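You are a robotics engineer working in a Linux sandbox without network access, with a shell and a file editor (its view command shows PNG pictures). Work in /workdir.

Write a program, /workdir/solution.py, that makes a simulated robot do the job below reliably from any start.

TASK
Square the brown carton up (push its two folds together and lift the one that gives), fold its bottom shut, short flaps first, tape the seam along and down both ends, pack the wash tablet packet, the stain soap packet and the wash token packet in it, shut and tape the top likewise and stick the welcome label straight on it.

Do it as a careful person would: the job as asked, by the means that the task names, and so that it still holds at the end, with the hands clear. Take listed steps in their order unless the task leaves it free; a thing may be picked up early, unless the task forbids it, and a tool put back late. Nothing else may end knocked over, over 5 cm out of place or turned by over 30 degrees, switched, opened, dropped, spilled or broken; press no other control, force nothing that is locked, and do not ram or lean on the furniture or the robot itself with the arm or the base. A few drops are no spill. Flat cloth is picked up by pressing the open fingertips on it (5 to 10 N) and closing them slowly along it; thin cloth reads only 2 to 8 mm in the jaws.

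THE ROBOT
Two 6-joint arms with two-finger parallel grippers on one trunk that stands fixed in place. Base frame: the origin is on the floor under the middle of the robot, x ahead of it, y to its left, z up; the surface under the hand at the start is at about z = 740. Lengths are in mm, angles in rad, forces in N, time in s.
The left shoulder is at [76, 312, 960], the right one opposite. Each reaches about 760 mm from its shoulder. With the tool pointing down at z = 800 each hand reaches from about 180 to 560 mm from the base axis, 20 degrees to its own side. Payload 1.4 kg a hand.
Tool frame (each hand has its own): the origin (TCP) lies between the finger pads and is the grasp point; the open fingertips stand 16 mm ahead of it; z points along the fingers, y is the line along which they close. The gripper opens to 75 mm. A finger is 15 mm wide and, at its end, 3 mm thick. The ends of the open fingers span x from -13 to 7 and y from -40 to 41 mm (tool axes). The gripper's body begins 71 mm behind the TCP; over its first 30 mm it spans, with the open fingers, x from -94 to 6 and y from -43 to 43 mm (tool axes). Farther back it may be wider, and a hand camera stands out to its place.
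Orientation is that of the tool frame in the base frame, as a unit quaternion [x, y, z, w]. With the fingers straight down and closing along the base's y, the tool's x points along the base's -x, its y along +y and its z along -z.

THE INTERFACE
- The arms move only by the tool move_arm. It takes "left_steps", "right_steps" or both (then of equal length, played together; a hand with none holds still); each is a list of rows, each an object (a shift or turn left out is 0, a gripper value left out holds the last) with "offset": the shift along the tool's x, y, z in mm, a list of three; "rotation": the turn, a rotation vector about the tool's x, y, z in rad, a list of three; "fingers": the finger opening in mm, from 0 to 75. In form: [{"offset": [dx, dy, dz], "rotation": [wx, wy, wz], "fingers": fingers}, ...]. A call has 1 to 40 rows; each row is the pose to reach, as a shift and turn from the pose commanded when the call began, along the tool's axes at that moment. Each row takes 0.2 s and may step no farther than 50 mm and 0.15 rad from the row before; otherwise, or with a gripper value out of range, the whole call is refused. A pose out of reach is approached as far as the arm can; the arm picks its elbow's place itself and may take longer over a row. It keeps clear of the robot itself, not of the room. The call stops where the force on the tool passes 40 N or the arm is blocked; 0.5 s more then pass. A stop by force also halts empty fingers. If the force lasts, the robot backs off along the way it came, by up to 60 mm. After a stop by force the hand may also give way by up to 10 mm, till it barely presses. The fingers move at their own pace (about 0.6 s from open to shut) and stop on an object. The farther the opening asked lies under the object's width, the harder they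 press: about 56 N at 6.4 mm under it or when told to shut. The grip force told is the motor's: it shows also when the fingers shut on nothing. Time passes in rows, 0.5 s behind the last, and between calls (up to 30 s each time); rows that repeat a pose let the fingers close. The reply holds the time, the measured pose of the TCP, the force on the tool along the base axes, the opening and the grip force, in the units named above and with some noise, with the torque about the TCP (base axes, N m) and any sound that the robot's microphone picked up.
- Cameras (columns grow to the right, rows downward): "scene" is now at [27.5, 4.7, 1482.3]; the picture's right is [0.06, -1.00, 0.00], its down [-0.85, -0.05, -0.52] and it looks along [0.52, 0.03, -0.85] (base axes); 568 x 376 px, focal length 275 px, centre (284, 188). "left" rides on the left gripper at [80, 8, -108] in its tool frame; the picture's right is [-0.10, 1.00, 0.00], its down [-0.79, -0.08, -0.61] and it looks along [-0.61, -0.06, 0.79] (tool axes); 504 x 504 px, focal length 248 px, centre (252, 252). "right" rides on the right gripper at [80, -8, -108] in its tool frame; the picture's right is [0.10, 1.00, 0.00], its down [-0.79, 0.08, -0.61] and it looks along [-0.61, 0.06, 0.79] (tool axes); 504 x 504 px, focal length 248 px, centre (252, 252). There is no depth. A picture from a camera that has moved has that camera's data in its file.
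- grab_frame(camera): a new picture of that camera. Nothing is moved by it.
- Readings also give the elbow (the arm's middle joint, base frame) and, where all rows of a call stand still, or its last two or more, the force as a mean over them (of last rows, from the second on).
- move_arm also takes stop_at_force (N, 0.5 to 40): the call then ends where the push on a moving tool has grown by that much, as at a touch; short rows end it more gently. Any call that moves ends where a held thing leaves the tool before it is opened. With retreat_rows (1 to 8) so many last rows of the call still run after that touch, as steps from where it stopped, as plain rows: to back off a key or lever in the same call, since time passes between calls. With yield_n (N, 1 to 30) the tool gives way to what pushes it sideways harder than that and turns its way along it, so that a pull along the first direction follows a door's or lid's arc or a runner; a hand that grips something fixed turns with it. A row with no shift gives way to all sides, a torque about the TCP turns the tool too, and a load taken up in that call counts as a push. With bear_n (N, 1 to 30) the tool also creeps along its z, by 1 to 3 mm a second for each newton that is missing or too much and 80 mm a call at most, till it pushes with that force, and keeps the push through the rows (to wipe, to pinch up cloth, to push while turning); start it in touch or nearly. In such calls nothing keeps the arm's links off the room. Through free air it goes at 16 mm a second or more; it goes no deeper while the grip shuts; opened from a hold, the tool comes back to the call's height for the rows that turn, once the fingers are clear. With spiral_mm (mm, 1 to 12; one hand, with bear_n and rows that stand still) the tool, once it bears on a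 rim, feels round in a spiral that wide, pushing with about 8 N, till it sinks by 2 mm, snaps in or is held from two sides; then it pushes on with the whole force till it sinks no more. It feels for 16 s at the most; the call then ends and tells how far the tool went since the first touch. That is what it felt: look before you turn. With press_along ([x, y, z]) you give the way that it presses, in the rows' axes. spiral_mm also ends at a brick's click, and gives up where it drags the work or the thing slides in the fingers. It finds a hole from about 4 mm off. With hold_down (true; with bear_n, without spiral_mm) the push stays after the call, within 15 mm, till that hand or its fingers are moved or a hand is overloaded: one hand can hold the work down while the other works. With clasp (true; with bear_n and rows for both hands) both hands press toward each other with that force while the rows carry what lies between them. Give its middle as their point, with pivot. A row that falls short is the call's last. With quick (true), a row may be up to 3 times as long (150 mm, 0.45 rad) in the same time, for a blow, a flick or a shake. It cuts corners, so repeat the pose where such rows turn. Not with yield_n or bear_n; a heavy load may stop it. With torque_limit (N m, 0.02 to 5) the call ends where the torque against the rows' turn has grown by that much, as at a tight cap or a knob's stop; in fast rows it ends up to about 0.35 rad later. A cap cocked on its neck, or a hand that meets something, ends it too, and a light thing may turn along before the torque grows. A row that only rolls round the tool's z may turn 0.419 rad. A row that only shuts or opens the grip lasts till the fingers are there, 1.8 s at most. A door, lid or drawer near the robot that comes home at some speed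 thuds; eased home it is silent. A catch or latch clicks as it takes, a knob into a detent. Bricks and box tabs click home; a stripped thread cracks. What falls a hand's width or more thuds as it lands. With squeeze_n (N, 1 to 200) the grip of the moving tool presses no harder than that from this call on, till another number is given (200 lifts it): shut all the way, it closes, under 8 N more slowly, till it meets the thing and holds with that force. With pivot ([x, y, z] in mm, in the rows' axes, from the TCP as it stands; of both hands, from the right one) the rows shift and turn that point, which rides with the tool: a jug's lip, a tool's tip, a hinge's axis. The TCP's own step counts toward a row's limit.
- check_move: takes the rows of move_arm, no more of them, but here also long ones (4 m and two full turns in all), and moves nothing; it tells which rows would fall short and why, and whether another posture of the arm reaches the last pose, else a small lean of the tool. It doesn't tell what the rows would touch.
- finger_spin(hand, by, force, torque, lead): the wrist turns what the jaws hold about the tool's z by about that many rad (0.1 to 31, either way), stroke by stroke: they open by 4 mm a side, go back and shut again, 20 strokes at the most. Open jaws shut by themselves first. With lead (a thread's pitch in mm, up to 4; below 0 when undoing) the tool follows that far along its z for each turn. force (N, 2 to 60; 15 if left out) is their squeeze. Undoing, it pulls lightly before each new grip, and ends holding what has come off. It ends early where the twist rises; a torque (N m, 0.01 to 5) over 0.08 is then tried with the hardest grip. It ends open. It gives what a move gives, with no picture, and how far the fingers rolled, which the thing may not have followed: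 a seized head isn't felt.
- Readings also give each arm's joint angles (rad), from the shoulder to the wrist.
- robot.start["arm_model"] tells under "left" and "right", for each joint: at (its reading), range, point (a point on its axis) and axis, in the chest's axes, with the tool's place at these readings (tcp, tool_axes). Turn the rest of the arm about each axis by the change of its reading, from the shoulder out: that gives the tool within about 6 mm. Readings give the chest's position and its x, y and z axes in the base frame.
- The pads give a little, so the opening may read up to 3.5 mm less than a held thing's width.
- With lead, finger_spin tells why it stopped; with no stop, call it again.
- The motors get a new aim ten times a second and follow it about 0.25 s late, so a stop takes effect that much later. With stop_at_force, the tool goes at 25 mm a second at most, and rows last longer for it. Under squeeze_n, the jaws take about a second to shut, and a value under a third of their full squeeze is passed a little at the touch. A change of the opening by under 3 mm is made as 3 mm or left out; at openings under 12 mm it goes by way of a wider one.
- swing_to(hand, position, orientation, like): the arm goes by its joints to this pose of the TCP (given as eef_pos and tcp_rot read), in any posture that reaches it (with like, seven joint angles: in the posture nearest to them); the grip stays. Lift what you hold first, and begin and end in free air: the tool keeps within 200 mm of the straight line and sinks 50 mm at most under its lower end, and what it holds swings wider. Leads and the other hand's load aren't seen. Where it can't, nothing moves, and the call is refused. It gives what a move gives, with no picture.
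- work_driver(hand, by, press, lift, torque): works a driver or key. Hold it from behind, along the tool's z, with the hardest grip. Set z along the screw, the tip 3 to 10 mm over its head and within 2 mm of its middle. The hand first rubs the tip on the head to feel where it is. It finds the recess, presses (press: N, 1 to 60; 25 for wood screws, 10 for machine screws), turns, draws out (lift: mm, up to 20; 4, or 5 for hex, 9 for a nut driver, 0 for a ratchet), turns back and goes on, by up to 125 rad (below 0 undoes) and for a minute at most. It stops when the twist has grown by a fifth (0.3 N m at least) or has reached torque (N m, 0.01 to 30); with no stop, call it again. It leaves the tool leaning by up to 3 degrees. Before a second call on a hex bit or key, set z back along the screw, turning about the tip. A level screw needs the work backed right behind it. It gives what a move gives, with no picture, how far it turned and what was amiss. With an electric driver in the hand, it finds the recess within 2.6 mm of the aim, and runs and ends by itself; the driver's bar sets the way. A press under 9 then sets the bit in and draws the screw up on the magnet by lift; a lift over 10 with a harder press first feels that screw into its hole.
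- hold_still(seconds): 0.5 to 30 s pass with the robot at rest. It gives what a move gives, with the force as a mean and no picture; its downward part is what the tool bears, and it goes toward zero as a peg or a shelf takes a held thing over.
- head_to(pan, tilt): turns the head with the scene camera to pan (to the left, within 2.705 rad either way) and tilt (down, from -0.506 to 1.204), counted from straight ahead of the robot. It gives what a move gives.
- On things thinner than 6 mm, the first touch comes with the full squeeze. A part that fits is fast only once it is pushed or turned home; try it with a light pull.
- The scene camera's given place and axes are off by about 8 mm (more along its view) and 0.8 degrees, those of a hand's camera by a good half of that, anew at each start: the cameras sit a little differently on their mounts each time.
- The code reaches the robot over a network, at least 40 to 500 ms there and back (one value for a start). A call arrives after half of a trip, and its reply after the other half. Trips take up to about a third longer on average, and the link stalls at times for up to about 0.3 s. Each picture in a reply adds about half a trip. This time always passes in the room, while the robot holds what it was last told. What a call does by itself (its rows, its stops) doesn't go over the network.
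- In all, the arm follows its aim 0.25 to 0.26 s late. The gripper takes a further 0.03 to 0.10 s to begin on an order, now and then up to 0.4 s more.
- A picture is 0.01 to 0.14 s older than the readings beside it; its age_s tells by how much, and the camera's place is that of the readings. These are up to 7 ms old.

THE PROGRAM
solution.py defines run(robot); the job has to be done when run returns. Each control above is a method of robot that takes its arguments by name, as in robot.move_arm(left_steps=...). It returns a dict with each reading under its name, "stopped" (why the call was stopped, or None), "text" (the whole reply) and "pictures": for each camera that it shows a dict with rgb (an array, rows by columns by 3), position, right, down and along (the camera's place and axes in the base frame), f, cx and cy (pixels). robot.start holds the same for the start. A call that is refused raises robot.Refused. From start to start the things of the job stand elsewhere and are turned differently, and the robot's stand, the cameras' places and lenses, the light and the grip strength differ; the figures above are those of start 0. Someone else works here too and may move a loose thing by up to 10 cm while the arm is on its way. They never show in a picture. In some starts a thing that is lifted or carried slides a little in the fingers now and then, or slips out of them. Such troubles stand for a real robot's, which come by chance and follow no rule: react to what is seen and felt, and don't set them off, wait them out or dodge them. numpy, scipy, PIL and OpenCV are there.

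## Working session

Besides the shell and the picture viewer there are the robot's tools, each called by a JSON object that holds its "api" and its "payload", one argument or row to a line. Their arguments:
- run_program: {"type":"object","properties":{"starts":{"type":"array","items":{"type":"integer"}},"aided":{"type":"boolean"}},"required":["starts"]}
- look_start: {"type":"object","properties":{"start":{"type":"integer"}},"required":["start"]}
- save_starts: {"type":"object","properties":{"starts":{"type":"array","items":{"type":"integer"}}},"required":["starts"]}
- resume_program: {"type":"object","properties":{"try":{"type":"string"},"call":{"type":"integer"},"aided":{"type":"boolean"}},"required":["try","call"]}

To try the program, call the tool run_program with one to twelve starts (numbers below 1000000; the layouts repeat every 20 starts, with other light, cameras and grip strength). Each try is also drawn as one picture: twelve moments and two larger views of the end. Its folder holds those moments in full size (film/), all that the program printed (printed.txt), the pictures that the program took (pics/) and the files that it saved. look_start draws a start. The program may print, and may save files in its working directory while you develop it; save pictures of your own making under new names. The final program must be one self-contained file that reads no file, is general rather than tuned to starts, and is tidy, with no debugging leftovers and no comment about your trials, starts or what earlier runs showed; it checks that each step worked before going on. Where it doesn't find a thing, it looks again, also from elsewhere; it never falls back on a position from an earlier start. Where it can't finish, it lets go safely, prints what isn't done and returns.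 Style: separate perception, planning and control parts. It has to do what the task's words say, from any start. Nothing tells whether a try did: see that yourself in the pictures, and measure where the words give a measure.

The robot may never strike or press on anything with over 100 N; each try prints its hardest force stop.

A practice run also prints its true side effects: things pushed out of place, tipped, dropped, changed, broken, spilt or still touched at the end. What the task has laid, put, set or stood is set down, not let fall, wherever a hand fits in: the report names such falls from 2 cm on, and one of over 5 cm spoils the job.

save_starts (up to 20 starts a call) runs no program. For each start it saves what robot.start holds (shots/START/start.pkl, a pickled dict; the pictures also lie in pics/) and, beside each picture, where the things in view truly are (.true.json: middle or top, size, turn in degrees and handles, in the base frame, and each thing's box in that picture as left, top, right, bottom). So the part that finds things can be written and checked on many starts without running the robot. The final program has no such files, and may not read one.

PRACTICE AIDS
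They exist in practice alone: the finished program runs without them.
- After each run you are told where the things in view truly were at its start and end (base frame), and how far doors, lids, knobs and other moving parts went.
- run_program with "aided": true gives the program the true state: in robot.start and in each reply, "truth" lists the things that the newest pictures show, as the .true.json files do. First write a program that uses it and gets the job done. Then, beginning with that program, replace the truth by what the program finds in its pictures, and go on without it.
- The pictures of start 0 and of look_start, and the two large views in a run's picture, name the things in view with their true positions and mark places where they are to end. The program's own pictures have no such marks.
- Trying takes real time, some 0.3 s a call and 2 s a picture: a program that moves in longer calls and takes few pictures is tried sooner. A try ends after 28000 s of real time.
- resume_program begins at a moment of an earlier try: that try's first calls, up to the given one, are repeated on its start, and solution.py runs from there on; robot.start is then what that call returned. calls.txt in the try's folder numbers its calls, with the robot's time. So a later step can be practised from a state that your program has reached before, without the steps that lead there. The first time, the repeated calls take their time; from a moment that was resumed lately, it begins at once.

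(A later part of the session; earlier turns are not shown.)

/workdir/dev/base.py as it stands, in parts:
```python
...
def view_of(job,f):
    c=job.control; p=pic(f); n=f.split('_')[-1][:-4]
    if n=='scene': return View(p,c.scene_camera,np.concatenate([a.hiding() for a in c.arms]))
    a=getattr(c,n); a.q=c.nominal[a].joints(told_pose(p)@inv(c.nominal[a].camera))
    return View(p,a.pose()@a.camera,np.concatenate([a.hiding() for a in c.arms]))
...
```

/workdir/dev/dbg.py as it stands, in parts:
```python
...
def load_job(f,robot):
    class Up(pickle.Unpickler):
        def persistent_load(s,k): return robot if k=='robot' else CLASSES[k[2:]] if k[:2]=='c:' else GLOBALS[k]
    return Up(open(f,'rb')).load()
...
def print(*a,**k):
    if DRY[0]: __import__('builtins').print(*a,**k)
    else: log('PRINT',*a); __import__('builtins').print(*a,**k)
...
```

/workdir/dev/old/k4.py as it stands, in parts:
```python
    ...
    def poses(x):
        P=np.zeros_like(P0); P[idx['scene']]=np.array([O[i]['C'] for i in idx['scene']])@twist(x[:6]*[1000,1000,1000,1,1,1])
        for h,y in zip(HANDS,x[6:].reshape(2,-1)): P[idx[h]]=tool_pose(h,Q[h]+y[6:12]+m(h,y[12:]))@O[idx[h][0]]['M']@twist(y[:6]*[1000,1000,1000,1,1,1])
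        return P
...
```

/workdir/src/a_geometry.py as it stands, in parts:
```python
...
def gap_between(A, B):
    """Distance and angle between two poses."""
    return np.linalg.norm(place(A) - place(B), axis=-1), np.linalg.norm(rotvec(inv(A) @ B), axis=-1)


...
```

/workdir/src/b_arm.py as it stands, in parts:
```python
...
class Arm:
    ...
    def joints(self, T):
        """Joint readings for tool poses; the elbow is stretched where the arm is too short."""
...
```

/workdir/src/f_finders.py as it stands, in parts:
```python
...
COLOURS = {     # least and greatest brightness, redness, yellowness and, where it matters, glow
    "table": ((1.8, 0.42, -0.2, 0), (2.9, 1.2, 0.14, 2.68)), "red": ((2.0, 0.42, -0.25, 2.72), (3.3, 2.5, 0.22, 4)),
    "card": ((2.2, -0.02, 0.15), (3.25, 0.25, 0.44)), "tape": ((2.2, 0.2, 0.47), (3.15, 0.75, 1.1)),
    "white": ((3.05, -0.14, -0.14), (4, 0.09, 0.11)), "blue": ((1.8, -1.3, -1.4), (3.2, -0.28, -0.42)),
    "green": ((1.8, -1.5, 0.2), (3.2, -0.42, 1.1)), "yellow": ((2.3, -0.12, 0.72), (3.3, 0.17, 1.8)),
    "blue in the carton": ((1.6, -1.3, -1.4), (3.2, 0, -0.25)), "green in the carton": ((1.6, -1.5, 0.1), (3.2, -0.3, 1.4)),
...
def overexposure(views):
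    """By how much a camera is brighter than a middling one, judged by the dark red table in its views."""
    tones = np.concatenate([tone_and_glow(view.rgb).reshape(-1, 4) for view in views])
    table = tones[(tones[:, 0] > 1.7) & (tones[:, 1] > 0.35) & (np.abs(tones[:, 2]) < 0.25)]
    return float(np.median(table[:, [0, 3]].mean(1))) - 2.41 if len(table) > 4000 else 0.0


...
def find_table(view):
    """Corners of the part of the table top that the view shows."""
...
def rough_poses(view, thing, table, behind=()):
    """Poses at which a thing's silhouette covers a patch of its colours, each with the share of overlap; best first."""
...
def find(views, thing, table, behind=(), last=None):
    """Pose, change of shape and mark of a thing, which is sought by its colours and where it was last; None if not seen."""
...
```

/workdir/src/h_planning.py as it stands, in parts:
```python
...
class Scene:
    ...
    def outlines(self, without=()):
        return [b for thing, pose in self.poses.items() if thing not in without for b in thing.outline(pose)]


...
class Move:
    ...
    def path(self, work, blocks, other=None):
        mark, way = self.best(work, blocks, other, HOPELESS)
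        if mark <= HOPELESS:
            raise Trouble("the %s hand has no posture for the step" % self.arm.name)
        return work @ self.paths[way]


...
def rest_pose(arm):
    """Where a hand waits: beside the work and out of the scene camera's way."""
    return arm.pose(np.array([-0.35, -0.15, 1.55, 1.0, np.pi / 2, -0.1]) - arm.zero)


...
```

```bash
cd /workdir; cat src/c_things.py src/d_outlines.py
```

```text
# ======================================================================================================================
# Models: the things of the job
# ======================================================================================================================

TABLE = 740.0
LONG, SHORT, BOARD, FLAP = 220.0, 150.0, 3.0, 75.0          # the carton's walls and flaps
LONG_HINGE, SHORT_HINGE = 50.7, 46.7                        # the flaps' creases, from the middle of the walls
ON_FLAPS, ON_BOTTOM = LONG_HINGE + FLAP + 0.7, LONG_HINGE + 2.0     # height of the middle of a standing carton
FLOOR = BOARD / 2 - SHORT_HINGE                             # its inside floor, from that middle


def carton_blocks(pose, corner=np.pi / 2, upper=0, lower=0):
    """Walls and flaps of the carton, whose frame has x along the seam and z along the tube.

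    `corner` is the angle between its walls; `upper` and `lower` tell how far the flaps are folded in, going round
    from the long one at +y to the short one at +x.
    """
    c, s = SHORT / 2 * np.cos(corner), SHORT / 2 * np.sin(corner)
    folds = np.array([[-LONG / 2 - c, s, 0], [LONG / 2 - c, s, 0], [LONG / 2 + c, -s, 0], [-LONG / 2 + c, -s, 0]])
    blocks = []
    for i in range(4):
        a, b = folds[i], folds[(i + 1) % 4]
        length, hinge = np.linalg.norm(b - a), (LONG_HINGE, SHORT_HINGE)[i % 2]
        wall = pose @ frame((a + b) / 2, EZ, b - a) @ shift(0, BOARD / 2, 0)
        blocks.append(Block(wall, (length, BOARD, 2 * hinge), "wall"))
        for up, angles, end in ((1, upper, "upper"), (-1, lower, "lower")):
            flap = wall @ shift(0, 0, up * hinge) @ turn(EX, up * np.resize(angles, 4)[i]) @ shift(0, 0, up * (FLAP / 2 + 0.7))
            blocks.append(Block(flap, (length - 6, BOARD, FLAP), end + " flap"))
    return blocks


ROBOT_BLOCKS = [Block(shift(0, 0, 725), (310, 870, 250), "trunk"), Block(shift(-55, 0, 1150), (100, 90, 700), "neck"),
                Block(shift(55, 300, 925), (100, 100, 160), "shoulder"), Block(shift(55, -300, 925), (100, 100, 160), "shoulder")]
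TABLE_BLOCK = Block(shift(700, 0, TABLE - 50), (1100, 2000, 100), "table")


class Thing:
    """A thing that rests on the table: its visible blocks, their colours and the height of its frame."""
    doubt = ()          # how uncertain the numbers of its shape are, if it has any
    red_parts = 0       # so many of its first parts may look like the table
    weight = width = 0.0

    def __init__(self, name, level, colours, parts, bulk=None, period=np.pi):
        self.name, self.level, self.colours, self.period = name, level, colours, period
        self.parts, self.bulk = parts, bulk or parts        # parts are fitted to pictures; bulk is kept clear of
        self.size = 2 * parts[0].half

    def outline(self, pose, change=()):
        return [b.carried(pose) for b in self.parts]

    def blocks(self, pose):
        return [b.carried(pose) for b in self.bulk]

    def balls(self):
        return np.concatenate([b.balls(35) for b in self.bulk])

    def hull(self):
        """Balls that stand for it while it is carried."""
        return self.balls()

    def reshape(self, change):
        """Take over a change of shape that a fit has found."""


class Carton(Thing):
    """The carton. Its frame lies on the table under its middle, with x along the long walls."""
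    name, level, colours, period = "carton", TABLE, ["card", "tape"], np.pi

    def __init__(self, stance="lying", corner=2, upper=0):
        self.stance = stance                                        # "lying", "on flaps", "on end" or "on bottom"
        self.shape = np.r_[corner, np.resize(upper, 4)] * DEG       # angle between the walls, folds of the upper flaps
        self.doubt = np.full(5, 1e-3)

    def expect(self, corner=None, long=None, short=None):
        """Note what angles a step should have left, each as (degrees, give or take)."""
        for where, told in (([0], corner), ([1, 3], long), ([2, 4], short)):
            if told:
                self.shape[where], self.doubt[where] = told[0] * DEG, told[1] * DEG

    def middle(self, corner=None):
        """Its own frame (x along the seam, z along the tube) from the frame on the table."""
        if self.stance == "lying":
            return shift(0, 0, BOARD + SHORT / 2 * np.sin(self.shape[0] if corner is None else corner)) @ turn(EX, -np.pi / 2)
        if self.stance == "on end":
            return shift(FLAP / 2, 0, LONG / 2 + BOARD) @ turn(EY, np.pi / 2)
        return shift(0, 0, ON_FLAPS if self.stance == "on flaps" else ON_BOTTOM)

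    def outline(self, pose, change=()):
        shape = self.shape + (change if len(change) else 0)
        return carton_blocks(pose @ self.middle(shape[0]), shape[0], shape[1:], np.pi / 2 * (self.stance == "on bottom"))

    def reshape(self, change):
        self.shape, self.doubt = self.shape + change, np.minimum(self.doubt, 3 * DEG)

    def flat(self):
        return self.shape[0] < 12 * DEG

    blocks = outline
    parts = bulk = property(lambda self: self.outline(np.eye(4)))


def nearest_like(goal, pose):
    """Of the carton's two like poses at a goal, the one that is turned least from a pose."""
    return goal if goal[:2, 0] @ pose[:2, 0] > 0 else goal @ turn(EZ, np.pi)


def facing_ahead(pose):
    """Of the carton's two like poses, the one whose x points away from the robot."""
    return pose if pose[0, 0] > 0 else pose @ turn(EZ, np.pi)


def facing_right(pose):
    """Of the carton's two like poses, the one whose x points to the right."""
    return pose if pose[1, 0] < 0 else pose @ turn(EZ, np.pi)


class Packet(Thing):
    weight, squeeze = 1.0, 14.0

    def __init__(self, name, colour, size):
        super().__init__(name, TABLE + size[2] / 2, [colour], [Block(np.eye(4), size)])
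        self.width, self.opening = size[1], min(OPEN, size[1] + 22)

    def rolled(self):
        """The same packet lying on its next long side."""
        return Packet(self.name, self.colours[0], self.size[[0, 2, 1]])


TABLETS, SOAP, TOKENS = PACKETS = [Packet("wash tablet packet", "blue", (88, 54, 36)), Packet("stain soap packet", "green", (84, 50, 30)),
                                   Packet("wash token packet", "yellow", (62, 34, 30))]
LEAFLET = Thing("leaflet", TABLE, ["white"], [Block(turn(EY, 29.5 * DEG) @ shift(2, 0, 152), (4, 420, 304))], period=2 * np.pi)
LEAFLET.bulk = [Block(turn(EY, 29.5 * DEG) @ shift(30, 0, 152), (60, 420, 304))]

# The label's frame has y along its length, toward the back of the feeder over whose front it hangs.
LABEL = Thing("label", TABLE + 75, ["white"], [Block(np.eye(4), (76, 114, 0.6))])
LABEL.bulk = LABEL.parts + [Block(shift(0, 26, -38), (120, 118, 75))]
FEEDER = Thing("label feeder", LABEL.level, [], LABEL.parts + [Block(shift(0, 30, -38), (118, 108, 73))])
PEELED = Thing("peeled label", TABLE + ON_BOTTOM + LONG_HINGE + 2, ["white"], LABEL.parts)


class Gun(Thing):
    """The tape gun. Its frame lies at the middle of its outline: x toward the head, y toward the side of the roll."""
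    weight, squeeze, width, opening, red_parts = 4.7, 200.0, 22.0, 60.0, 2
    handle_top = [(x, -16, 15) for x in range(-140, -45, 8)]

    def __init__(self):
        handle, roll = Block(shift(-92, -16, 0), (120, self.width, 30)), shift(35, 10, 0)
        rim = [Block(roll @ turn(EZ, k * np.pi / 10) @ shift(46.5, 0, 0), (15, 16.4, 48)) for k in range(20)]
        super().__init__("tape gun", TABLE + 29, ["tape", "red"], [handle, Block(roll, (68, 68, 44))] + rim,
                         [handle, Block(roll, (100, 100, 56)), Block(shift(110, -32, 0), (78, 60, 58))], 2 * np.pi)

    def hull(self):
        return np.array([(x, -18, 0, 17) for x in (-140, -110, -80)]
                        + [(35 + 28 * np.cos(a), 10 + 28 * np.sin(a), 0, 30) for a in np.arange(8) * np.pi / 4]
                        + [(x, y, z, 14) for x, y in ((135, -48), (112, -24), (85, -40), (85, -5)) for z in (-15, 15)])


GUN, ROLLER, ROLLER_RADIUS = Gun(), np.array([135, -48, 0.0]), 12.0


# ======================================================================================================================
# Perception: fitting outlines to pictures
# ======================================================================================================================


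def tone(rgb):
    """Brightness, redness and yellowness on scales that light and shade only shift."""
    r, g, b = np.moveaxis(np.log(rgb + 12), -1, 0)
    return np.stack([0.2 * (r + g + b), r - g, g - b], -1)


def tone_and_glow(rgb):
    """The tone and, as a fourth number, how much the red outweighs the green, which sheen does not change."""
    return np.dstack([tone(rgb), 0.6 * np.log(np.maximum(rgb[..., 0] - rgb[..., 1], 0) + 12)])


class View:
    """A picture, the pose of its camera (x right, y down, z along) and the robot's parts that may hide things."""

    def __init__(self, picture, pose, hiding, excess=0.0):
        self.pose, self.excess = pose, excess       # by so much its camera is brighter than a middling one
        self.hiding = hiding[np.linalg.norm(hiding[:, :3] - place(pose), axis=1) > hiding[:, 3] + 25]
        self.f, self.centre = picture["f"], np.array([picture["cx"], picture["cy"]]) - 0.5
        self.raw = np.ascontiguousarray(picture["rgb"], np.uint8)
        self.rgb = cv2.GaussianBlur(self.raw.astype(np.float32), (0, 0), 0.7)
        self.size = np.array(self.rgb.shape[1::-1])

    def put(self, pose):
        """Correct the camera's pose."""
        self.hiding, self.pose = carry_balls(pose @ inv(self.pose), self.hiding), pose

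    def project(self, points, pose=None):
        p = carry(inv(self.pose if pose is None else pose), points)
        return self.f * p[..., :2] / np.maximum(p[..., 2:], 1.0) + self.centre

    def rays(self, pixels):
        pixels = np.asarray(pixels, float)
        return np.concatenate([(pixels - self.centre) / self.f, np.ones_like(pixels[..., :1])], -1)

    def on_level(self, pixels, z):
        """Where the rays through pixels meet a level plane."""
        rays = self.rays(pixels) @ self.pose[:3, :3].T
        return place(self.pose) + rays * (z - self.pose[2, 3]) / np.minimum(rays[..., 2:], -1e-3)

    def tones(self):
        return tone_and_glow(self.rgb) - np.float32([self.excess, 0, 0, self.excess])

    def hidden(self):
        """Mask of the pixels that the robot may cover."""
        mask = np.zeros(self.size[::-1], np.uint8)
        p = carry(inv(self.pose), self.hiding[:, :3])
        for pixel, ball, radius in zip(self.project(self.hiding[:, :3]), p, self.hiding[:, 3]):
            if ball[2] > radius and np.abs(pixel).max() < 2000:
                size = self.f * radius / ball[2] * (np.linalg.norm(ball) / ball[2]) ** 0.5
                cv2.circle(mask, pixel.round().astype(int).tolist(), int(size), 1, -1)
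        return mask > 0

    def sample(self, image, pixels):
        uv = np.asarray(pixels, np.float32).reshape(len(pixels), -1, 2)
        found = cv2.remap(np.asarray(image, np.float32), uv[..., 0], uv[..., 1], cv2.INTER_LINEAR, borderMode=cv2.BORDER_REPLICATE)
        return found.reshape(np.shape(pixels)[:-1] + image.shape[2:])

    def shows(self, points, blocks=(), pose=None, border=4):
        """Which points lie in the picture, hidden neither by the robot nor by the blocks."""
        pose = self.pose if pose is None else pose
        uv, eye = self.project(points, pose), place(pose)
        seen = ((uv > border) & (uv < self.size - border)).all(-1) & ((points - eye) @ pose[:3, 2] > 20)
        reach = np.linalg.norm(points - eye, axis=-1)
        balls = carry(pose @ inv(self.pose), self.hiding[:, :3]) - eye
        depth = unit(points - eye) @ balls.T
        seen &= ~(((balls ** 2).sum(1) - depth ** 2 < self.hiding[:, 3] ** 2) & (depth > 0) & (depth < reach[:, None])).any(1)
        return seen & ~pierced(blocks, eye, points, 1 - 1.0 / reach)


def pierced(blocks, eye, points, until):
    """Which of the rays from the eye toward the points enter a block before the fraction `until` of their way."""
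    hit = np.zeros(len(points), bool)
    for block in blocks:
        start, way = carry(inv(block.pose), eye), (points - eye) @ block.pose[:3, :3] + 1e-9
        half = np.maximum(block.half - 0.1, 0.05)
        a, b = (-half - start) / way, (half - start) / way
        enter, leave = np.minimum(a, b).max(1), np.maximum(a, b).min(1)
        hit |= (enter < leave) & (enter < until) & (leave > 0)
    return hit


def rim_points(block, eye, spacing):
    """Points on the edges that outline a block as seen from the eye, and the ways of those edges, in its own frame."""
    eye, points, ways = carry(inv(block.pose), eye), [], []
    for a in range(3):
        b, c = (a + 1) % 3, (a + 2) % 3
        count = int(2 * block.half[a] / spacing)
        for s, t in itertools.product((-1, 1), repeat=2):
            if count and (s * eye[b] > block.half[b]) != (t * eye[c] > block.half[c]):
                p = np.zeros((count, 3))
                p[:, a] = (np.arange(count) + 0.5 - count / 2) * 2 * block.half[a] / count
                p[:, b], p[:, c] = s * block.half[b], t * block.half[c]
                points.append(p)
                ways.append(np.tile(np.eye(3)[a], (count, 1)))
    return (np.concatenate(points), np.concatenate(ways)) if points else (np.zeros((0, 3)),) * 2


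class Outline:
    """Sample points on the visible edges of blocks in one view, and how edge-like the picture is across each."""

    def __init__(self, view, pose, blocks, behind, reach, spacing=6.0):
        self.view, eye = view, place(pose)
        rims = [rim_points(b, eye, max(4.0, spacing * np.linalg.norm(place(b.pose) - eye) / view.f)) for b in blocks]
        self.owner = np.concatenate([np.full(len(p), i) for i, (p, _) in enumerate(rims)])
        local, ways = (np.concatenate(part) for part in zip(*rims))
        self.local = local / np.array([b.half for b in blocks])[self.owner]
        poses = np.array([b.pose for b in blocks])[self.owner]
        points, ways = self.points(blocks), np.einsum("nij,nj->ni", poses[:, :3, :3], ways)
        out = unit(np.cross(points - eye, ways))
        out *= np.sign(np.sum(out * (points - place(poses)), 1))[:, None]
        keep = view.shows(points, list(blocks) + list(behind) + ROBOT_BLOCKS[:1], pose)
        self.owner, self.local, points, ways, out = (a[keep] for a in (self.owner, self.local, points, ways, out))
        self.pixels = view.project(points, pose)
        along = unit(view.project(points + ways, pose) - self.pixels + 1e-9)
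        self.normals = along[:, ::-1] * [1, -1]
        self.normals *= np.sign(np.sum(self.normals * (view.project(points + out, pose) - self.pixels), 1))[:, None]
        self.free = ~pierced(blocks, eye, points + 5 * out, 1.6)
        self.at = self.likely = np.zeros((0, 2 * reach + 1))
        if keep.any():
            steps = np.arange(-reach - 2, reach + 3)[:, None] * self.normals[:, None]
            rgb = np.mean([view.sample(view.rgb, (self.pixels + k * along)[:, None] + steps) for k in (-1.5, 0, 1.5)], 0)
            slope = np.linalg.norm(rgb[:, 2:] - rgb[:, :-2], axis=-1)
            before, here, after = slope[:, :-2], slope[:, 1:-1], slope[:, 2:]
            peak = (here >= before) & (here > after) & (here > 4)
            self.at = np.arange(-reach, reach + 1) + peak * (after - before) / (2 * np.maximum(2 * here - before - after, 1e-6))
            inner, outer = tone(rgb[:, :-4]), tone(rgb[:, 4:])
            contrast = np.sum((inner - outer) ** 2, -1)
            self.likely = peak * contrast / (contrast + 0.2 ** 2)

    def points(self, blocks):
        poses, halves = np.array([b.pose for b in blocks])[self.owner], np.array([b.half for b in blocks])[self.owner]
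        return np.einsum("nij,nj->ni", poses[:, :3, :3], self.local * halves) + place(poses)

    def offsets(self, blocks, pose):
        """How far the samples move across their edges when blocks and camera take other poses."""
        return np.sum((self.view.project(self.points(blocks), pose) - self.pixels) * self.normals, 1)


def fit_outline(views, model, spread, start=None, behind=(), rounds=4, tries=400):
    """Find the numbers x for which the edges of model(x) = (blocks, camera poses) lie on edges in the views.

    x is expected within `spread` of zero. Returns x, its information matrix and the share of the outline that was found.
    """
    spread = np.asarray(spread, float)
    x = np.zeros(len(spread)) if start is None else start / spread
    rng = np.random.default_rng(0)
    for n in range(rounds):
        searching = n == 0 and tries > 0
        reach = 40 if searching else 12 if n == 1 else 6
        blocks, poses = model(x * spread)
        outlines = [Outline(v, T, blocks, behind, reach) for v, T in zip(views, poses)]
        likely, at = np.concatenate([o.likely for o in outlines]), np.concatenate([o.at for o in outlines])
        if len(at) < 8:
            return x * spread, np.diag(spread ** -2), 0.0
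        weight = np.where(np.concatenate([o.free for o in outlines]), 1.0, 0.35)
        J = []
        for dx in 0.01 * np.eye(len(x)):
            blocks, poses = model((x + dx) * spread)
            J.append(100 * np.concatenate([o.offsets(blocks, T) for o, T in zip(outlines, poses)]))
        J = np.array(J).T
        best = np.argsort(-likely, 1)[:, :7 if searching else 3]
        likely, at = np.take_along_axis(likely, best, 1), np.take_along_axis(at, best, 1)
        steps = np.r_[np.zeros((1, len(x))), rng.normal(size=(tries if searching else 0, len(x))) - x]
        for blur in (6, 4, 3, 2, 1.5, 1) if searching else (3, 2, 1.2, 0.8, 0.8)[max(0, n - 1):]:
            for _ in range(3):
                miss = at - (steps @ J.T)[..., None]
                match = likely * np.exp(-0.5 * (miss / blur) ** 2)
                share = match / (match.sum(-1, keepdims=True) + 0.15) * weight[:, None] / (4 * blur ** 2)
                H = (J.T * share.sum(-1)[:, None, :]) @ J + np.eye(len(x))
                pull = (share * miss).sum(-1) @ J - (x + steps)
                steps = steps + np.linalg.solve(H, pull[..., None])[..., 0]
            score = match.max(-1) @ weight - ((x + steps) ** 2).sum(1)
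            order = np.argsort(-score)[:max(1, len(steps) // 3)]
            steps, H, match = steps[order], H[order], match[order]
        x = x + steps[0]
    found = np.sum((match[0].max(-1) > 0.15) & (weight == 1)) / max(8, np.sum(weight == 1))
    return x * spread, H[0] / np.outer(spread, spread), found
```

```bash
cd /workdir; cat src/f_finders.py src/p_eyes.py
```

```text
# ======================================================================================================================
# Perception: finding the things
# ======================================================================================================================

COLOURS = {     # least and greatest brightness, redness, yellowness and, where it matters, glow
    "table": ((1.8, 0.42, -0.2, 0), (2.9, 1.2, 0.14, 2.68)), "red": ((2.0, 0.42, -0.25, 2.72), (3.3, 2.5, 0.22, 4)),
    "card": ((2.2, -0.02, 0.15), (3.25, 0.25, 0.44)), "tape": ((2.2, 0.2, 0.47), (3.15, 0.75, 1.1)),
    "white": ((3.05, -0.14, -0.14), (4, 0.09, 0.11)), "blue": ((1.8, -1.3, -1.4), (3.2, -0.28, -0.42)),
    "green": ((1.8, -1.5, 0.2), (3.2, -0.42, 1.1)), "yellow": ((2.3, -0.12, 0.72), (3.3, 0.17, 1.8)),
    "blue in the carton": ((1.6, -1.3, -1.4), (3.2, 0, -0.25)), "green in the carton": ((1.6, -1.5, 0.1), (3.2, -0.3, 1.4)),
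    "yellow in the carton": ((1.9, -0.1, 0.85), (3.3, 0.5, 2.2))}


def coloured(view, colours):
    return np.any([cv2.inRange(view.tones[..., :len(COLOURS[c][0])], *COLOURS[c]) for c in colours], 0) & ~view.hidden


def overexposure(views):
    """By how much a camera is brighter than a middling one, judged by the dark red table in its views."""
    tones = np.concatenate([tone_and_glow(view.rgb).reshape(-1, 4) for view in views])
    table = tones[(tones[:, 0] > 1.7) & (tones[:, 1] > 0.35) & (np.abs(tones[:, 2]) < 0.25)]
    return float(np.median(table[:, [0, 3]].mean(1))) - 2.41 if len(table) > 4000 else 0.0


def patches(mask, bridge=1):
    """The pixels of each connected patch of a mask, largest first; gaps of some pixels are bridged."""
    labels, _ = ndimage.label(cv2.dilate(np.uint8(mask), np.ones((bridge, bridge))))
    labels *= mask
    sizes = np.bincount(labels.ravel())[1:]
    return [np.argwhere(labels == k + 1)[:, ::-1] for k in np.argsort(-sizes)[:12] if sizes[k] >= 12]


def filled(view, pixels, mask=None):
    """Mask of the convex hull of some pixels, drawn into a given mask or a new one."""
    mask = np.zeros(view.size[::-1], np.uint8) if mask is None else mask
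    return cv2.fillConvexPoly(mask, cv2.convexHull(np.int32(8 * np.clip(pixels, -3000, 3000))), 1, shift=3)


def silhouette(view, blocks):
    mask = np.zeros(view.size[::-1], np.uint8)
    for block in blocks:
        if (carry(inv(view.pose), block.corners())[:, 2] > 0).all():
            filled(view, view.project(block.corners()), mask)
    return mask > 0


def open_to_view(view, blocks):
    return ~view.hidden & ~silhouette(view, list(blocks) + ROBOT_BLOCKS[:1])


def find_table(view):
    """Corners of the part of the table top that the view shows."""
    found = patches(ndimage.binary_opening(coloured(view, ["table"]), iterations=2), 3)
    if not found or len(found[0]) < 4000:
        raise Trouble("the table is not in sight")
    pixels = np.concatenate([patch for patch in found if len(patch) > 1000])        # the things may cut it in two
    return cv2.convexHull(np.float32(view.on_level(pixels, TABLE)[:, :2]))[:, 0]


def inside(table, points):
    """How far points lie within the table's rim."""
    rim = ConvexHull(table).equations
    return -(np.asarray(points)[..., :2] @ rim[:, :2].T + rim[:, 2]).max(-1)


def overlaid(view, thing, patch, known, yaw, level):
    """Share of overlap and pose of a thing that is shifted, at one yaw, until its silhouette covers a patch best."""
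    def middle(mask):
        moments = cv2.moments(np.uint8(mask))
        return np.array([moments["m10"], moments["m01"]]) / max(moments["m00"], 1)

    def drawn():
        return silhouette(view, thing.outline(pose)) & known

    centre = middle(patch)
    spot = view.on_level(centre, level)
    pose = flat_pose(*spot[:2], thing.level, yaw)
    for _ in range(2):
        mask = drawn()
        pose = shift(spot - view.on_level(middle(mask) if mask.any() else centre, level)) @ pose
    x, y, w, h = cv2.boundingRect(np.uint8(patch))
    reach, window = 2 + max(w, h) // 6, np.s_[max(0, y - h // 2):y + h + h // 2, max(0, x - w // 2):x + w + w // 2]
    shifts = np.moveaxis(np.mgrid[-reach:reach + 1, -reach:reach + 1][::-1], 0, -1)
    common = cv2.matchTemplate(np.pad(np.float32(patch[window]), reach), np.float32(drawn()[window]), cv2.TM_CCORR)
    best = np.unravel_index(np.argmax(common - 0.5 * np.sum(shifts ** 2, -1)), common.shape)
    pose = shift(view.on_level(centre + shifts[best], level) - spot) @ pose
    mask = drawn()
    return (mask & patch).sum() / (mask | patch).sum(), pose


def rough_poses(view, thing, table, behind=()):
    """Poses at which a thing's silhouette covers a patch of its colours, each with the share of overlap; best first."""
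    corners = np.concatenate([b.corners() for b in thing.parts])
    top = thing.level + corners[:, 2].max()
    space = np.array([(x, y, z) for x, y in table for z in (TABLE, top)])
    mask = coloured(view, thing.colours)
    if np.all(carry(inv(view.pose), space)[:, 2] > 0):
        mask &= filled(view, view.project(space)) > 0
    known = open_to_view(view, behind)
    scale = view.f / (view.pose[2, 3] - top + 100)
    if isinstance(thing, Packet):
        near = ndimage.distance_transform_edt(~mask) < 8 * scale + 1
        for pixels in patches(coloured(view, ["white"])):
            if len(pixels) < 5000 * scale ** 2 and near[pixels[:, 1], pixels[:, 0]].mean() > 0.1:
                mask[pixels[:, 1], pixels[:, 0]] = True
    found = []
    for pixels in patches(mask & known, 2 + int(scale * (20 if thing is GUN else 6 if isinstance(thing, Packet) else 0)))[:4]:
        patch = filled(view, pixels) > 0
        if len(thing.parts) > 1:
            patch[:] = False
            patch[pixels[:, 1], pixels[:, 0]] = True
        patch &= known
        tried = [overlaid(view, thing, patch, known, yaw, (thing.level + top) / 2) for yaw in np.arange(0, thing.period - 1e-3, 7.5 * DEG)]
        scores = np.array([score for score, _ in tried])
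        found += [tried[k] for k in np.flatnonzero((scores >= np.roll(scores, 1)) & (scores > np.roll(scores, -1)))]
    return sorted([f for f in found if inside(table, place(f[1])) > -30], key=lambda f: -f[0])


def slid(pose, x):
    """A pose shifted over the table by x[0], x[1] and turned about the vertical through it by x[2]."""
    return moved_to(turn(EZ, x[2]) @ pose, place(pose) + [x[0], x[1], 0])


def refine(views, thing, pose, behind=()):
    """Fit a thing's outline to the views, from a pose nearby. Returns a mark up to 2, the pose and the change of shape."""
    cameras = [view.pose for view in views]
    x, _, share = fit_outline(views, lambda x: (thing.outline(slid(pose, x), x[3:]), cameras), np.r_[8, 8, 0.12, thing.doubt],
                              None, behind, tries=150)
    right, seen = 0, 1
    for view in views:
        blocks = thing.outline(slid(pose, x), x[3:])
        drawn = silhouette(view, blocks) & open_to_view(view, [*behind, *blocks[:thing.red_parts]])
        right, seen = right + np.sum(drawn & ~coloured(view, ["table"])), seen + drawn.sum()
    return share + right / seen, slid(pose, x), x[3:]


def sighted(view, thing, pose):
    """A thing's pose as a hand's camera sees it from close by, or None. Its height is left free to take up the hand's own error."""
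    def moved(x):
        return shift(0, 0, x[3]) @ slid(pose, x)

    x, _, share = fit_outline([view], lambda x: (thing.outline(moved(x)), [view.pose]), [8, 8, 0.1, 6], tries=200)
    return moved(x) if share > 0.8 else None


def camera_error(view, blocks):
    """The correction of a hand camera's pose that lays the outline of some blocks close by on the picture."""
    x, _, share = fit_outline([view], lambda x: (blocks, [view.pose @ twist(x)]), [6, 6, 6, 0.015, 0.015, 0.015], tries=200)
    return twist(x * (share > 0.6))


def seen_grip(views, thing, hand, grip):
    """The grip on a thing that may have slid or turned between the pads, from the scene camera's view and the hand's own."""
    def fit(tilt):
        def slipped(x):
            return grip @ shift(x[:3]) @ turn(EY, tilt + x[3])

        def model(x):
            return thing.outline(hand @ inv(slipped(x))), [shift(x[4:]) @ views[0].pose, views[1].pose]

        x, _, share = fit_outline(views, model, [7, 1, 2, 0.1, 3, 3, 3], tries=150)
        return share - abs(tilt) / 8, slipped(x)

    mark, seen = max(map(fit, np.array([0, -6, 6, -14, 14, -23, 23, -32, 32]) * DEG), key=lambda found: found[0])
    return seen if mark > 0.58 else grip


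def find(views, thing, table, behind=(), last=None):
    """Pose, change of shape and mark of a thing, which is sought by its colours and where it was last; None if not seen."""
    guesses = []
    if last is not None:
        spots = carry(last, thing.balls()[:, :3])
        views = sorted(views, key=lambda view: -view.shows(spots, behind).mean().round(1))
        guesses.append(last)
    rough = rough_poses(views[0], thing, table, behind)
    for overlap, pose in rough[:4]:
        if last is not None:
            pose = pose @ turn(EZ, wrap(yaw_of(pose) - yaw_of(last), thing.period) - yaw_of(pose) + yaw_of(last))
        elif isinstance(thing, Carton) and thing.flat():
            pose = bottom_first(views[0], pose)
        elif thing is LABEL and pose[0, 1] < 0:
            pose = pose @ turn(EZ, np.pi)
        if overlap > max(0.3, rough[0][0] - 0.12) and not any(np.less(gap_between(pose, g), (12, 0.15)).all() for g in guesses):
            guesses.append(pose)
    fits = [refine(views, thing, pose, behind) for pose in guesses]
    if thing is GUN:        # its round roll fits at any yaw, so a new pose has to show the handle
        fits = [fit for fit, pose in zip(fits, guesses)
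                if pose is last or colour_share(views, carry(fit[1], GUN.handle_top), ["red"], behind) > 0.5]
    mark, pose, change = max(fits, key=lambda fit: fit[0] + 0.1 * (last is not None and fit is fits[0]), default=(0, 0, 0))
    return (pose, change, mark) if mark > 1.35 else None


def bottom_first(view, flat):
    """The flat carton's pose with x toward the fold that gives: its top layer is slit a short wall's width from the other."""
    def slit_darkness(pose):
        points = carry(pose, [((SHORT - LONG) / 2 + dx, y, 9) for dx in range(-14, 15, 2) for y in (-110, -90, -70, 70, 90, 110)])
        tones = tone(view.sample(view.rgb, view.project(points)))[:, 0].reshape(-1, 6)
        return (np.median(tones, 0) - tones.min(0)) @ view.shows(points, ROBOT_BLOCKS).reshape(-1, 6).all(0)
    return max((flat, flat @ turn(EZ, np.pi)), key=slit_darkness)


def level_frame(scene_view, hand_views, poses):
    """Settle heights and slopes, which rays alone leave open, by the things that lie on the table.

    Returns a correction of all poses, a further one of the scene camera, and the things' poses.
    """
    things, middle = list(poses), shift(450, 0, TABLE)

    def unpack(x):
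        common = middle @ twist(np.r_[0, 0, x[:3], 0]) @ inv(middle)
        return common, twist(x[3:9]), {t: slid(poses[t], d) for t, d in zip(things, x[9:].reshape(-1, 3))}

    def model(x, count):
        common, camera, placed = unpack(x)
        cameras = [common @ v.pose for v in hand_views] + [common @ scene_view.pose @ camera]
        return [b for t in things for b in t.outline(placed[t])], cameras[:count]

    def together(y):
        return np.r_[y[:3], np.zeros(6), np.tile([y[3], y[4], 0], len(things))]

    rough, _, _ = fit_outline(hand_views, lambda y: model(together(y), len(hand_views)), [8, 0.015, 0.015, 5, 5], rounds=2, tries=100)
    spread = np.r_[8, 0.015, 0.015, 5, 5, 8, 0.01, 0.01, 0.01, np.tile([8, 8, 0.1], len(things))]
    x, _, _ = fit_outline(hand_views + [scene_view], lambda x: model(x, None), spread, together(rough), rounds=4, tries=30)
    return unpack(x)


class Eyes:
    """Takes the pictures that perception needs and keeps the scene up to date."""

    def __init__(self, control, carton):
        self.control, self.scene, self.carton = control, control.scene, carton
        self.views = []         # those of the latest glance
        self.grip_bias = np.eye(4)

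    def survey(self):
        """Look at the table from many postures, calibrate the arms and cameras by that, and find all things."""
        control, scene = self.control, self.scene
        self.stand_back(rest_pose, OPEN)
        control.note(control.robot.head_to(pan=0, tilt=1.05))
        overview = control.view()
        hand_views, postures = {arm: [] for arm in control.arms}, {arm: [] for arm in control.arms}
        for arm in control.arms:
            for q in survey_postures(arm, scene):
                control.travel(arm, arm.pose(q))
                hand_views[arm].append(control.view(arm))
                postures[arm].append(arm.q)
            control.travel(arm, rest_pose(arm))
        for arm, views in {None: [overview], **hand_views}.items():
            control.excess[arm] = overexposure(views)
            for view in views:
                view.excess = control.excess[arm]
        camera, errors, agreement = calibrate([overview], hand_views, postures)
        if agreement < 0.25:
            raise Trouble("the cameras' pictures do not agree with each other")
        overview.put(overview.pose @ camera)
        for arm in control.arms:
            vars(arm).update(vars(adjusted(arm, errors[arm])))
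            for view, q in zip(hand_views[arm], postures[arm]):
                view.put(arm.pose(q) @ arm.camera)
        views = hand_views[control.left] + hand_views[control.right]
        scene.table = find_table(overview)
        marks = {thing: find([overview], thing, scene.table) for thing in [self.carton] + PACKETS}
        common, camera, _ = level_frame(overview, views, {thing: found[0] for thing, found in marks.items() if found})
        for arm in control.arms:
            arm.base = common @ arm.base
        for view in views:
            view.put(common @ view.pose)
        overview.put(common @ overview.pose @ camera)
        control.scene_camera, scene.table = overview.pose, find_table(overview)
        scene.unseen = scene.sides(scene.table[:, 1].min(), scene.table[:, 1].max())
        for thing in [LEAFLET, LABEL, GUN, self.carton] + PACKETS:
            if not any(self.update(thing, [first] + [v for v in [overview] + views if v is not first]) for first in [overview] + views):
                raise Trouble("the %s is not to be found" % thing.name)

    def stand_back(self, where, opening=None):
        """Take both hands to their places; the higher one goes first, unless the other is in its way."""
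        first, second = sorted(self.control.arms, key=lambda arm: -arm.tip()[2])
        for arm, excuses in ((first, [Trouble]), (second, []), (first, [])):
            if np.linalg.norm(place(where(arm)) - place(arm.pose())) > 40:
                with contextlib.suppress(*excuses):
                    self.control.travel(arm, where(arm), None if arm.holding else opening)

    def update(self, thing, views):
        """Fit one thing to the views. False if they do not show it."""
        scene = self.scene
        behind, last = scene.outlines([thing]), scene.poses.get(thing)
        found = find(views, thing, scene.table, behind, last)
        mark = found[2] if found else 1.5
        if thing in PACKETS and mark < 1.8:
            rolled = thing.rolled()
            better = find(views, rolled, scene.table, behind, None if last is None else shift(0, 0, rolled.level - thing.level) @ last)
            if better and better[2] > mark + 0.15:
                found = better
                vars(thing).update(vars(rolled))
        if found:
            scene.poses[thing] = found[0]
            thing.reshape(found[1])
        return bool(found)

    def glance(self, thing, arms):
        """Look for a thing with the scene camera and with some hands, as they stand."""
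        self.views = [self.control.view()] + [self.control.view(arm) for arm in arms]
        return self.update(thing, self.views)

    def view_held(self, arm, camera):
        """A view in which what a hand holds is not taken to hide itself."""
        thing, arm.holding = arm.holding, None
        view = self.control.view(camera)
        arm.holding = thing
        return view

    def note_grip(self, arm):
        """See by how much a hand's camera misplaces a thing that has just been gripped."""
        self.grip_bias = camera_error(self.view_held(arm, arm), arm.holding.outline(arm.pose() @ inv(arm.grip)))

    def gauge_grip(self, arm):
        """See how the thing in a hand sits between its pads now."""
        views = [self.view_held(arm, None), self.view_held(arm, arm)]
        views[1].put(views[1].pose @ self.grip_bias)
        arm.grip = seen_grip(views, arm.holding, arm.pose(), arm.grip)

    def tell_stance(self, judge):
        """Find the carton, and let a judge (such as `half_shut`) tell its shape and which way up it is."""
        scene, carton = self.scene, self.carton
        self.stand_back(watch_pose)
        self.views = [self.control.view()] + [self.control.view(arm) for arm in self.control.arms]
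        shape, scene.poses[carton] = judge(self.views, scene.table, scene.outlines([carton]), scene.poses[carton])
        vars(carton).update(vars(shape))

    def review(self):
        """Find anew the small things that are no longer where they were seen last. Returns them."""
        scene, view = self.scene, self.control.view()
        moved = [thing for thing in PACKETS + [GUN] if thing in scene.poses and gone(view, thing, scene.poses[thing], scene.outlines([thing]))]
        for thing in moved:
            self.locate(thing)
        return moved

    def confirm(self, thing, arms):
        """Look again at a thing that has just been handled."""
        if not self.glance(thing, arms):
            self.locate(thing)

    def locate(self, thing):
        """Get the arms out of the way and find a thing; look from other places if that fails."""
        arms = [arm for arm in self.control.arms if not arm.holding]
        for where in (watch_pose, rest_pose) if thing is self.carton else (rest_pose, watch_pose):
            self.stand_back(where)
            if self.glance(thing, arms if where is watch_pose else []):
                return self.scene.poses[thing]
        for arm in arms:
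            for q in survey_postures(arm, self.scene, 3):
                self.control.travel(arm, arm.pose(q))
                if self.glance(thing, [arm]):
                    return self.scene.poses[thing]
            self.control.travel(arm, rest_pose(arm))
        raise Trouble("the %s is not to be found" % thing.name)
```

```bash
cd /workdir/dev; cat base.py | head -40; cat > t_yel.py <<'E'
from base import *
done=set()
V={'old':((2.3,-0.12,0.72),(3.3,0.17,1.8)),'a':((2.3,-0.12,0.5),(3.35,0.17,1.8)),'b':None}
for d in sorted(glob.glob('/workdir/runs/*_start*'))[::-1]:
    st=int(d.split('start')[1]); ck=glob.glob(d+'/ck_1-find*')
    if st in done or not ck or st<17 or st%2!=int(sys.argv[1]): continue
    done.add(st); job=load_job(ck[0],None)[0]
    F=sorted(glob.glob(d+'/pics/*.png'),key=lambda s:int(os.path.basename(s).split('_')[0]))
    for a in job.arms: a.q=a.joints(rest_pose(a))
    v=view_of(job,[f for f in F if 'scene' in f][1])
    v.excess=overexposure([v])
    T=find_table(v); o=[]
    t=[t for t in job.scene.poses if 'token' in t.name][0]; P=job.scene.poses[t]
    for k,c in V.items():
        t.colours=['yellow']
        COLOURS['yellow']=c or V['old']
        if c is None:
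            COLOURS['pale yellow']=((2.8,-0.1,0.4),(3.4,0.12,0.72)); t.colours=['yellow','pale yellow']
        r=rough_poses(v,t,T,job.scene.outlines([t])); f=find([v],t,T,job.scene.outlines([t]))
        o.append('%s %.2f %s'%(k,r[0][0] if r else 0,'%.2f/%d'%(f[2],gap_between(P,f[0])[0]) if f else 'LOST'))
    print(st,' | '.join(o),flush=True)
E
(python3 t_yel.py 0 > /tmp/y0.txt 2>&1 &  python3 t_yel.py 1 > /tmp/y1.txt 2>&1; wait); cat /tmp/y0.txt /tmp/y1.txt
```

```text
import glob,sys,pickle
exec(''.join(open(f).read() for f in sorted(glob.glob('/workdir/src/[a-y]_*.py')))+open('/workdir/dev/dbg.py').read()); DRY[0]=True
def draw(view,blocks,behind=(),k=1,col=(0,255,0),im=None):
    if im is None: im=cv2.resize(view.raw[...,::-1],None,fx=k,fy=k,interpolation=cv2.INTER_CUBIC)
    o=Outline(view,view.pose,blocks,behind,2,spacing=4)
    for p,f in zip(o.pixels,o.free): cv2.circle(im,tuple(((p+.5)*k-.5).round().astype(int).tolist()),1 if k>1.5 else 0,col if f else (255,0,255),-1)
    return im
def mont(I,cols,f='/tmp/a.png'):
    h=max(i.shape[0] for i in I); w=max(i.shape[1] for i in I); I=[np.pad(i,((0,h-i.shape[0]),(0,w-i.shape[1]),(0,0))) for i in I]; I+=[I[0]*0]*(-len(I)%cols)
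    cv2.imwrite(f,np.vstack([np.hstack(I[i:i+cols]) for i in range(0,len(I),cols)]))
def survey_data(st):
    d=pickle.load(open(sorted(glob.glob(f'/workdir/runs/*_start{st}/data.pkl'))[-1],'rb')); arms=[Arm('left'),Arm('right')]
    for a in arms: a.camera=d['mount'][a.name]
    d['truth']={**tdict(__import__('lay').truth(st).values()),**d['truth']}
    return d,arms
def views_of(d,arms,cam=np.eye(4)):
    V={'scene':[],'left':[],'right':[]}
    for s in d['shots']:
        for a in arms: a.q=s['q'][a.name]
        a=[a for a in arms if a.name==s['cam']]
        V[s['cam']].append(View(s['pic'],a[0].pose()@a[0].camera if a else told_pose(s['pic'])@cam,np.concatenate([a.hiding() for a in arms])))
    return V
def true_blocks(t):
    T,W,_=carton_from_truth(t)
    return carton_blocks(T,W*DEG)+[Block(true_pose(v),v['size'],n) for n,v in t.items() if 'packet' in n]
import json
def pic(f):
    d=json.load(open(f.replace('.png','.json'))); d=d.get('camera',d) if isinstance(d.get('camera'),dict) else d
    return dict(d,rgb=cv2.imread(f)[...,::-1])
def view_of(job,f):
    c=job.control; p=pic(f); n=f.split('_')[-1][:-4]
    if n=='scene': return View(p,c.scene_camera,np.concatenate([a.hiding() for a in c.arms]))
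    a=getattr(c,n); a.q=c.nominal[a].joints(told_pose(p)@inv(c.nominal[a].camera))
    return View(p,a.pose()@a.camera,np.concatenate([a.hiding() for a in c.arms]))
def ck_views(f):
    """job and the last views (scene, hands) taken with the arms as they stand at a checkpoint"""
    job=load_job(f,None)[0]; d=os.path.dirname(f); n=int(f.rsplit('_',1)[1][:-4]); c=job.control
    F=sorted(glob.glob(d+'/pics/*.png'),key=lambda s:int(os.path.basename(s).split('_')[0]))
    calls=[int(l.split()[0]) for l in open(d+'/calls.txt') if 'grab_frame' in l]; calls=calls[-len(F):]
    F=[p for p,k in zip(F[-len(calls):],calls) if k<=n]; i=max(k for k,p in enumerate(F) if 'scene' in p)
46 old 0.88 2.00/0 | a 0.96 2.00/0 | b 0.94 2.00/0
44 old 0.79 2.00/0 | a 0.92 2.00/0 | b 0.90 2.00/0
42 old 0.93 2.00/1 | a 0.94 2.00/1 | b 0.94 2.00/1
40 old 0.87 2.00/1 | a 0.92 2.00/0 | b 0.91 2.00/0
38 old 0.84 2.00/1 | a 0.92 2.00/1 | b 0.92 2.00/1
36 old 0.52 2.00/3 | a 0.84 2.00/2 | b 0.85 2.00/2
34 old 0.44 1.75/2 | a 0.91 2.00/2 | b 0.91 1.87/1
32 old 0.44 LOST | a 0.80 1.87/0 | b 0.73 1.87/1
30 old 0.56 2.00/1 | a 0.91 2.00/0 | b 0.93 2.00/0
28 old 0.52 2.00/5 | a 0.69 2.00/2 | b 0.90 1.99/2
26 old 0.85 2.00/1 | a 0.91 2.00/0 | b 0.91 2.00/0
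24 old 0.91 2.00/2 | a 0.92 2.00/2 | b 0.91 2.00/2
20 old 0.48 1.57/10 | a 0.55 2.00/4 | b 0.56 2.00/4
18 old 0.86 2.00/1 | a 0.93 2.00/0 | b 0.94 2.00/0
22 old 0.93 2.00/2 | a 0.93 2.00/2 | b 0.93 2.00/2
45 old 0.74 2.00/3 | a 0.90 2.00/2 | b 0.90 2.00/2
41 old 0.89 2.00/1 | a 0.93 2.00/0 | b 0.93 2.00/0
43 old 0.90 2.00/2 | a 0.94 2.00/1 | b 0.94 2.00/1
37 old 0.75 2.00/0 | a 0.90 2.00/0 | b 0.89 2.00/0
31 old 0.42 1.99/4 | a 0.64 1.99/1 | b 0.90 1.99/0
35 old 0.51 2.00/3 | a 0.91 2.00/1 | b 0.58 2.00/3
33 old 0.52 2.00/3 | a 0.89 2.00/1 | b 0.90 2.00/1
29 old 0.92 2.00/0 | a 0.94 2.00/0 | b 0.94 2.00/0
27 old 0.26 LOST | a 0.64 2.00/4 | b 0.83 2.00/1
25 old 0.78 2.00/1 | a 0.94 2.00/1 | b 0.93 2.00/1
39 old 0.75 2.00/2 | a 0.91 2.00/2 | b 0.94 2.00/2
23 old 0.69 2.00/1 | a 0.92 2.00/1 | b 0.92 2.00/0
21 old 0.45 2.00/3 | a 0.88 2.00/0 | b 0.93 2.00/0
19 old 0.90 2.00/1 | a 0.94 2.00/1 | b 0.94 2.00/1
17 old 0.57 2.00/2 | a 0.93 2.00/0 | b 0.94 2.00/0
```

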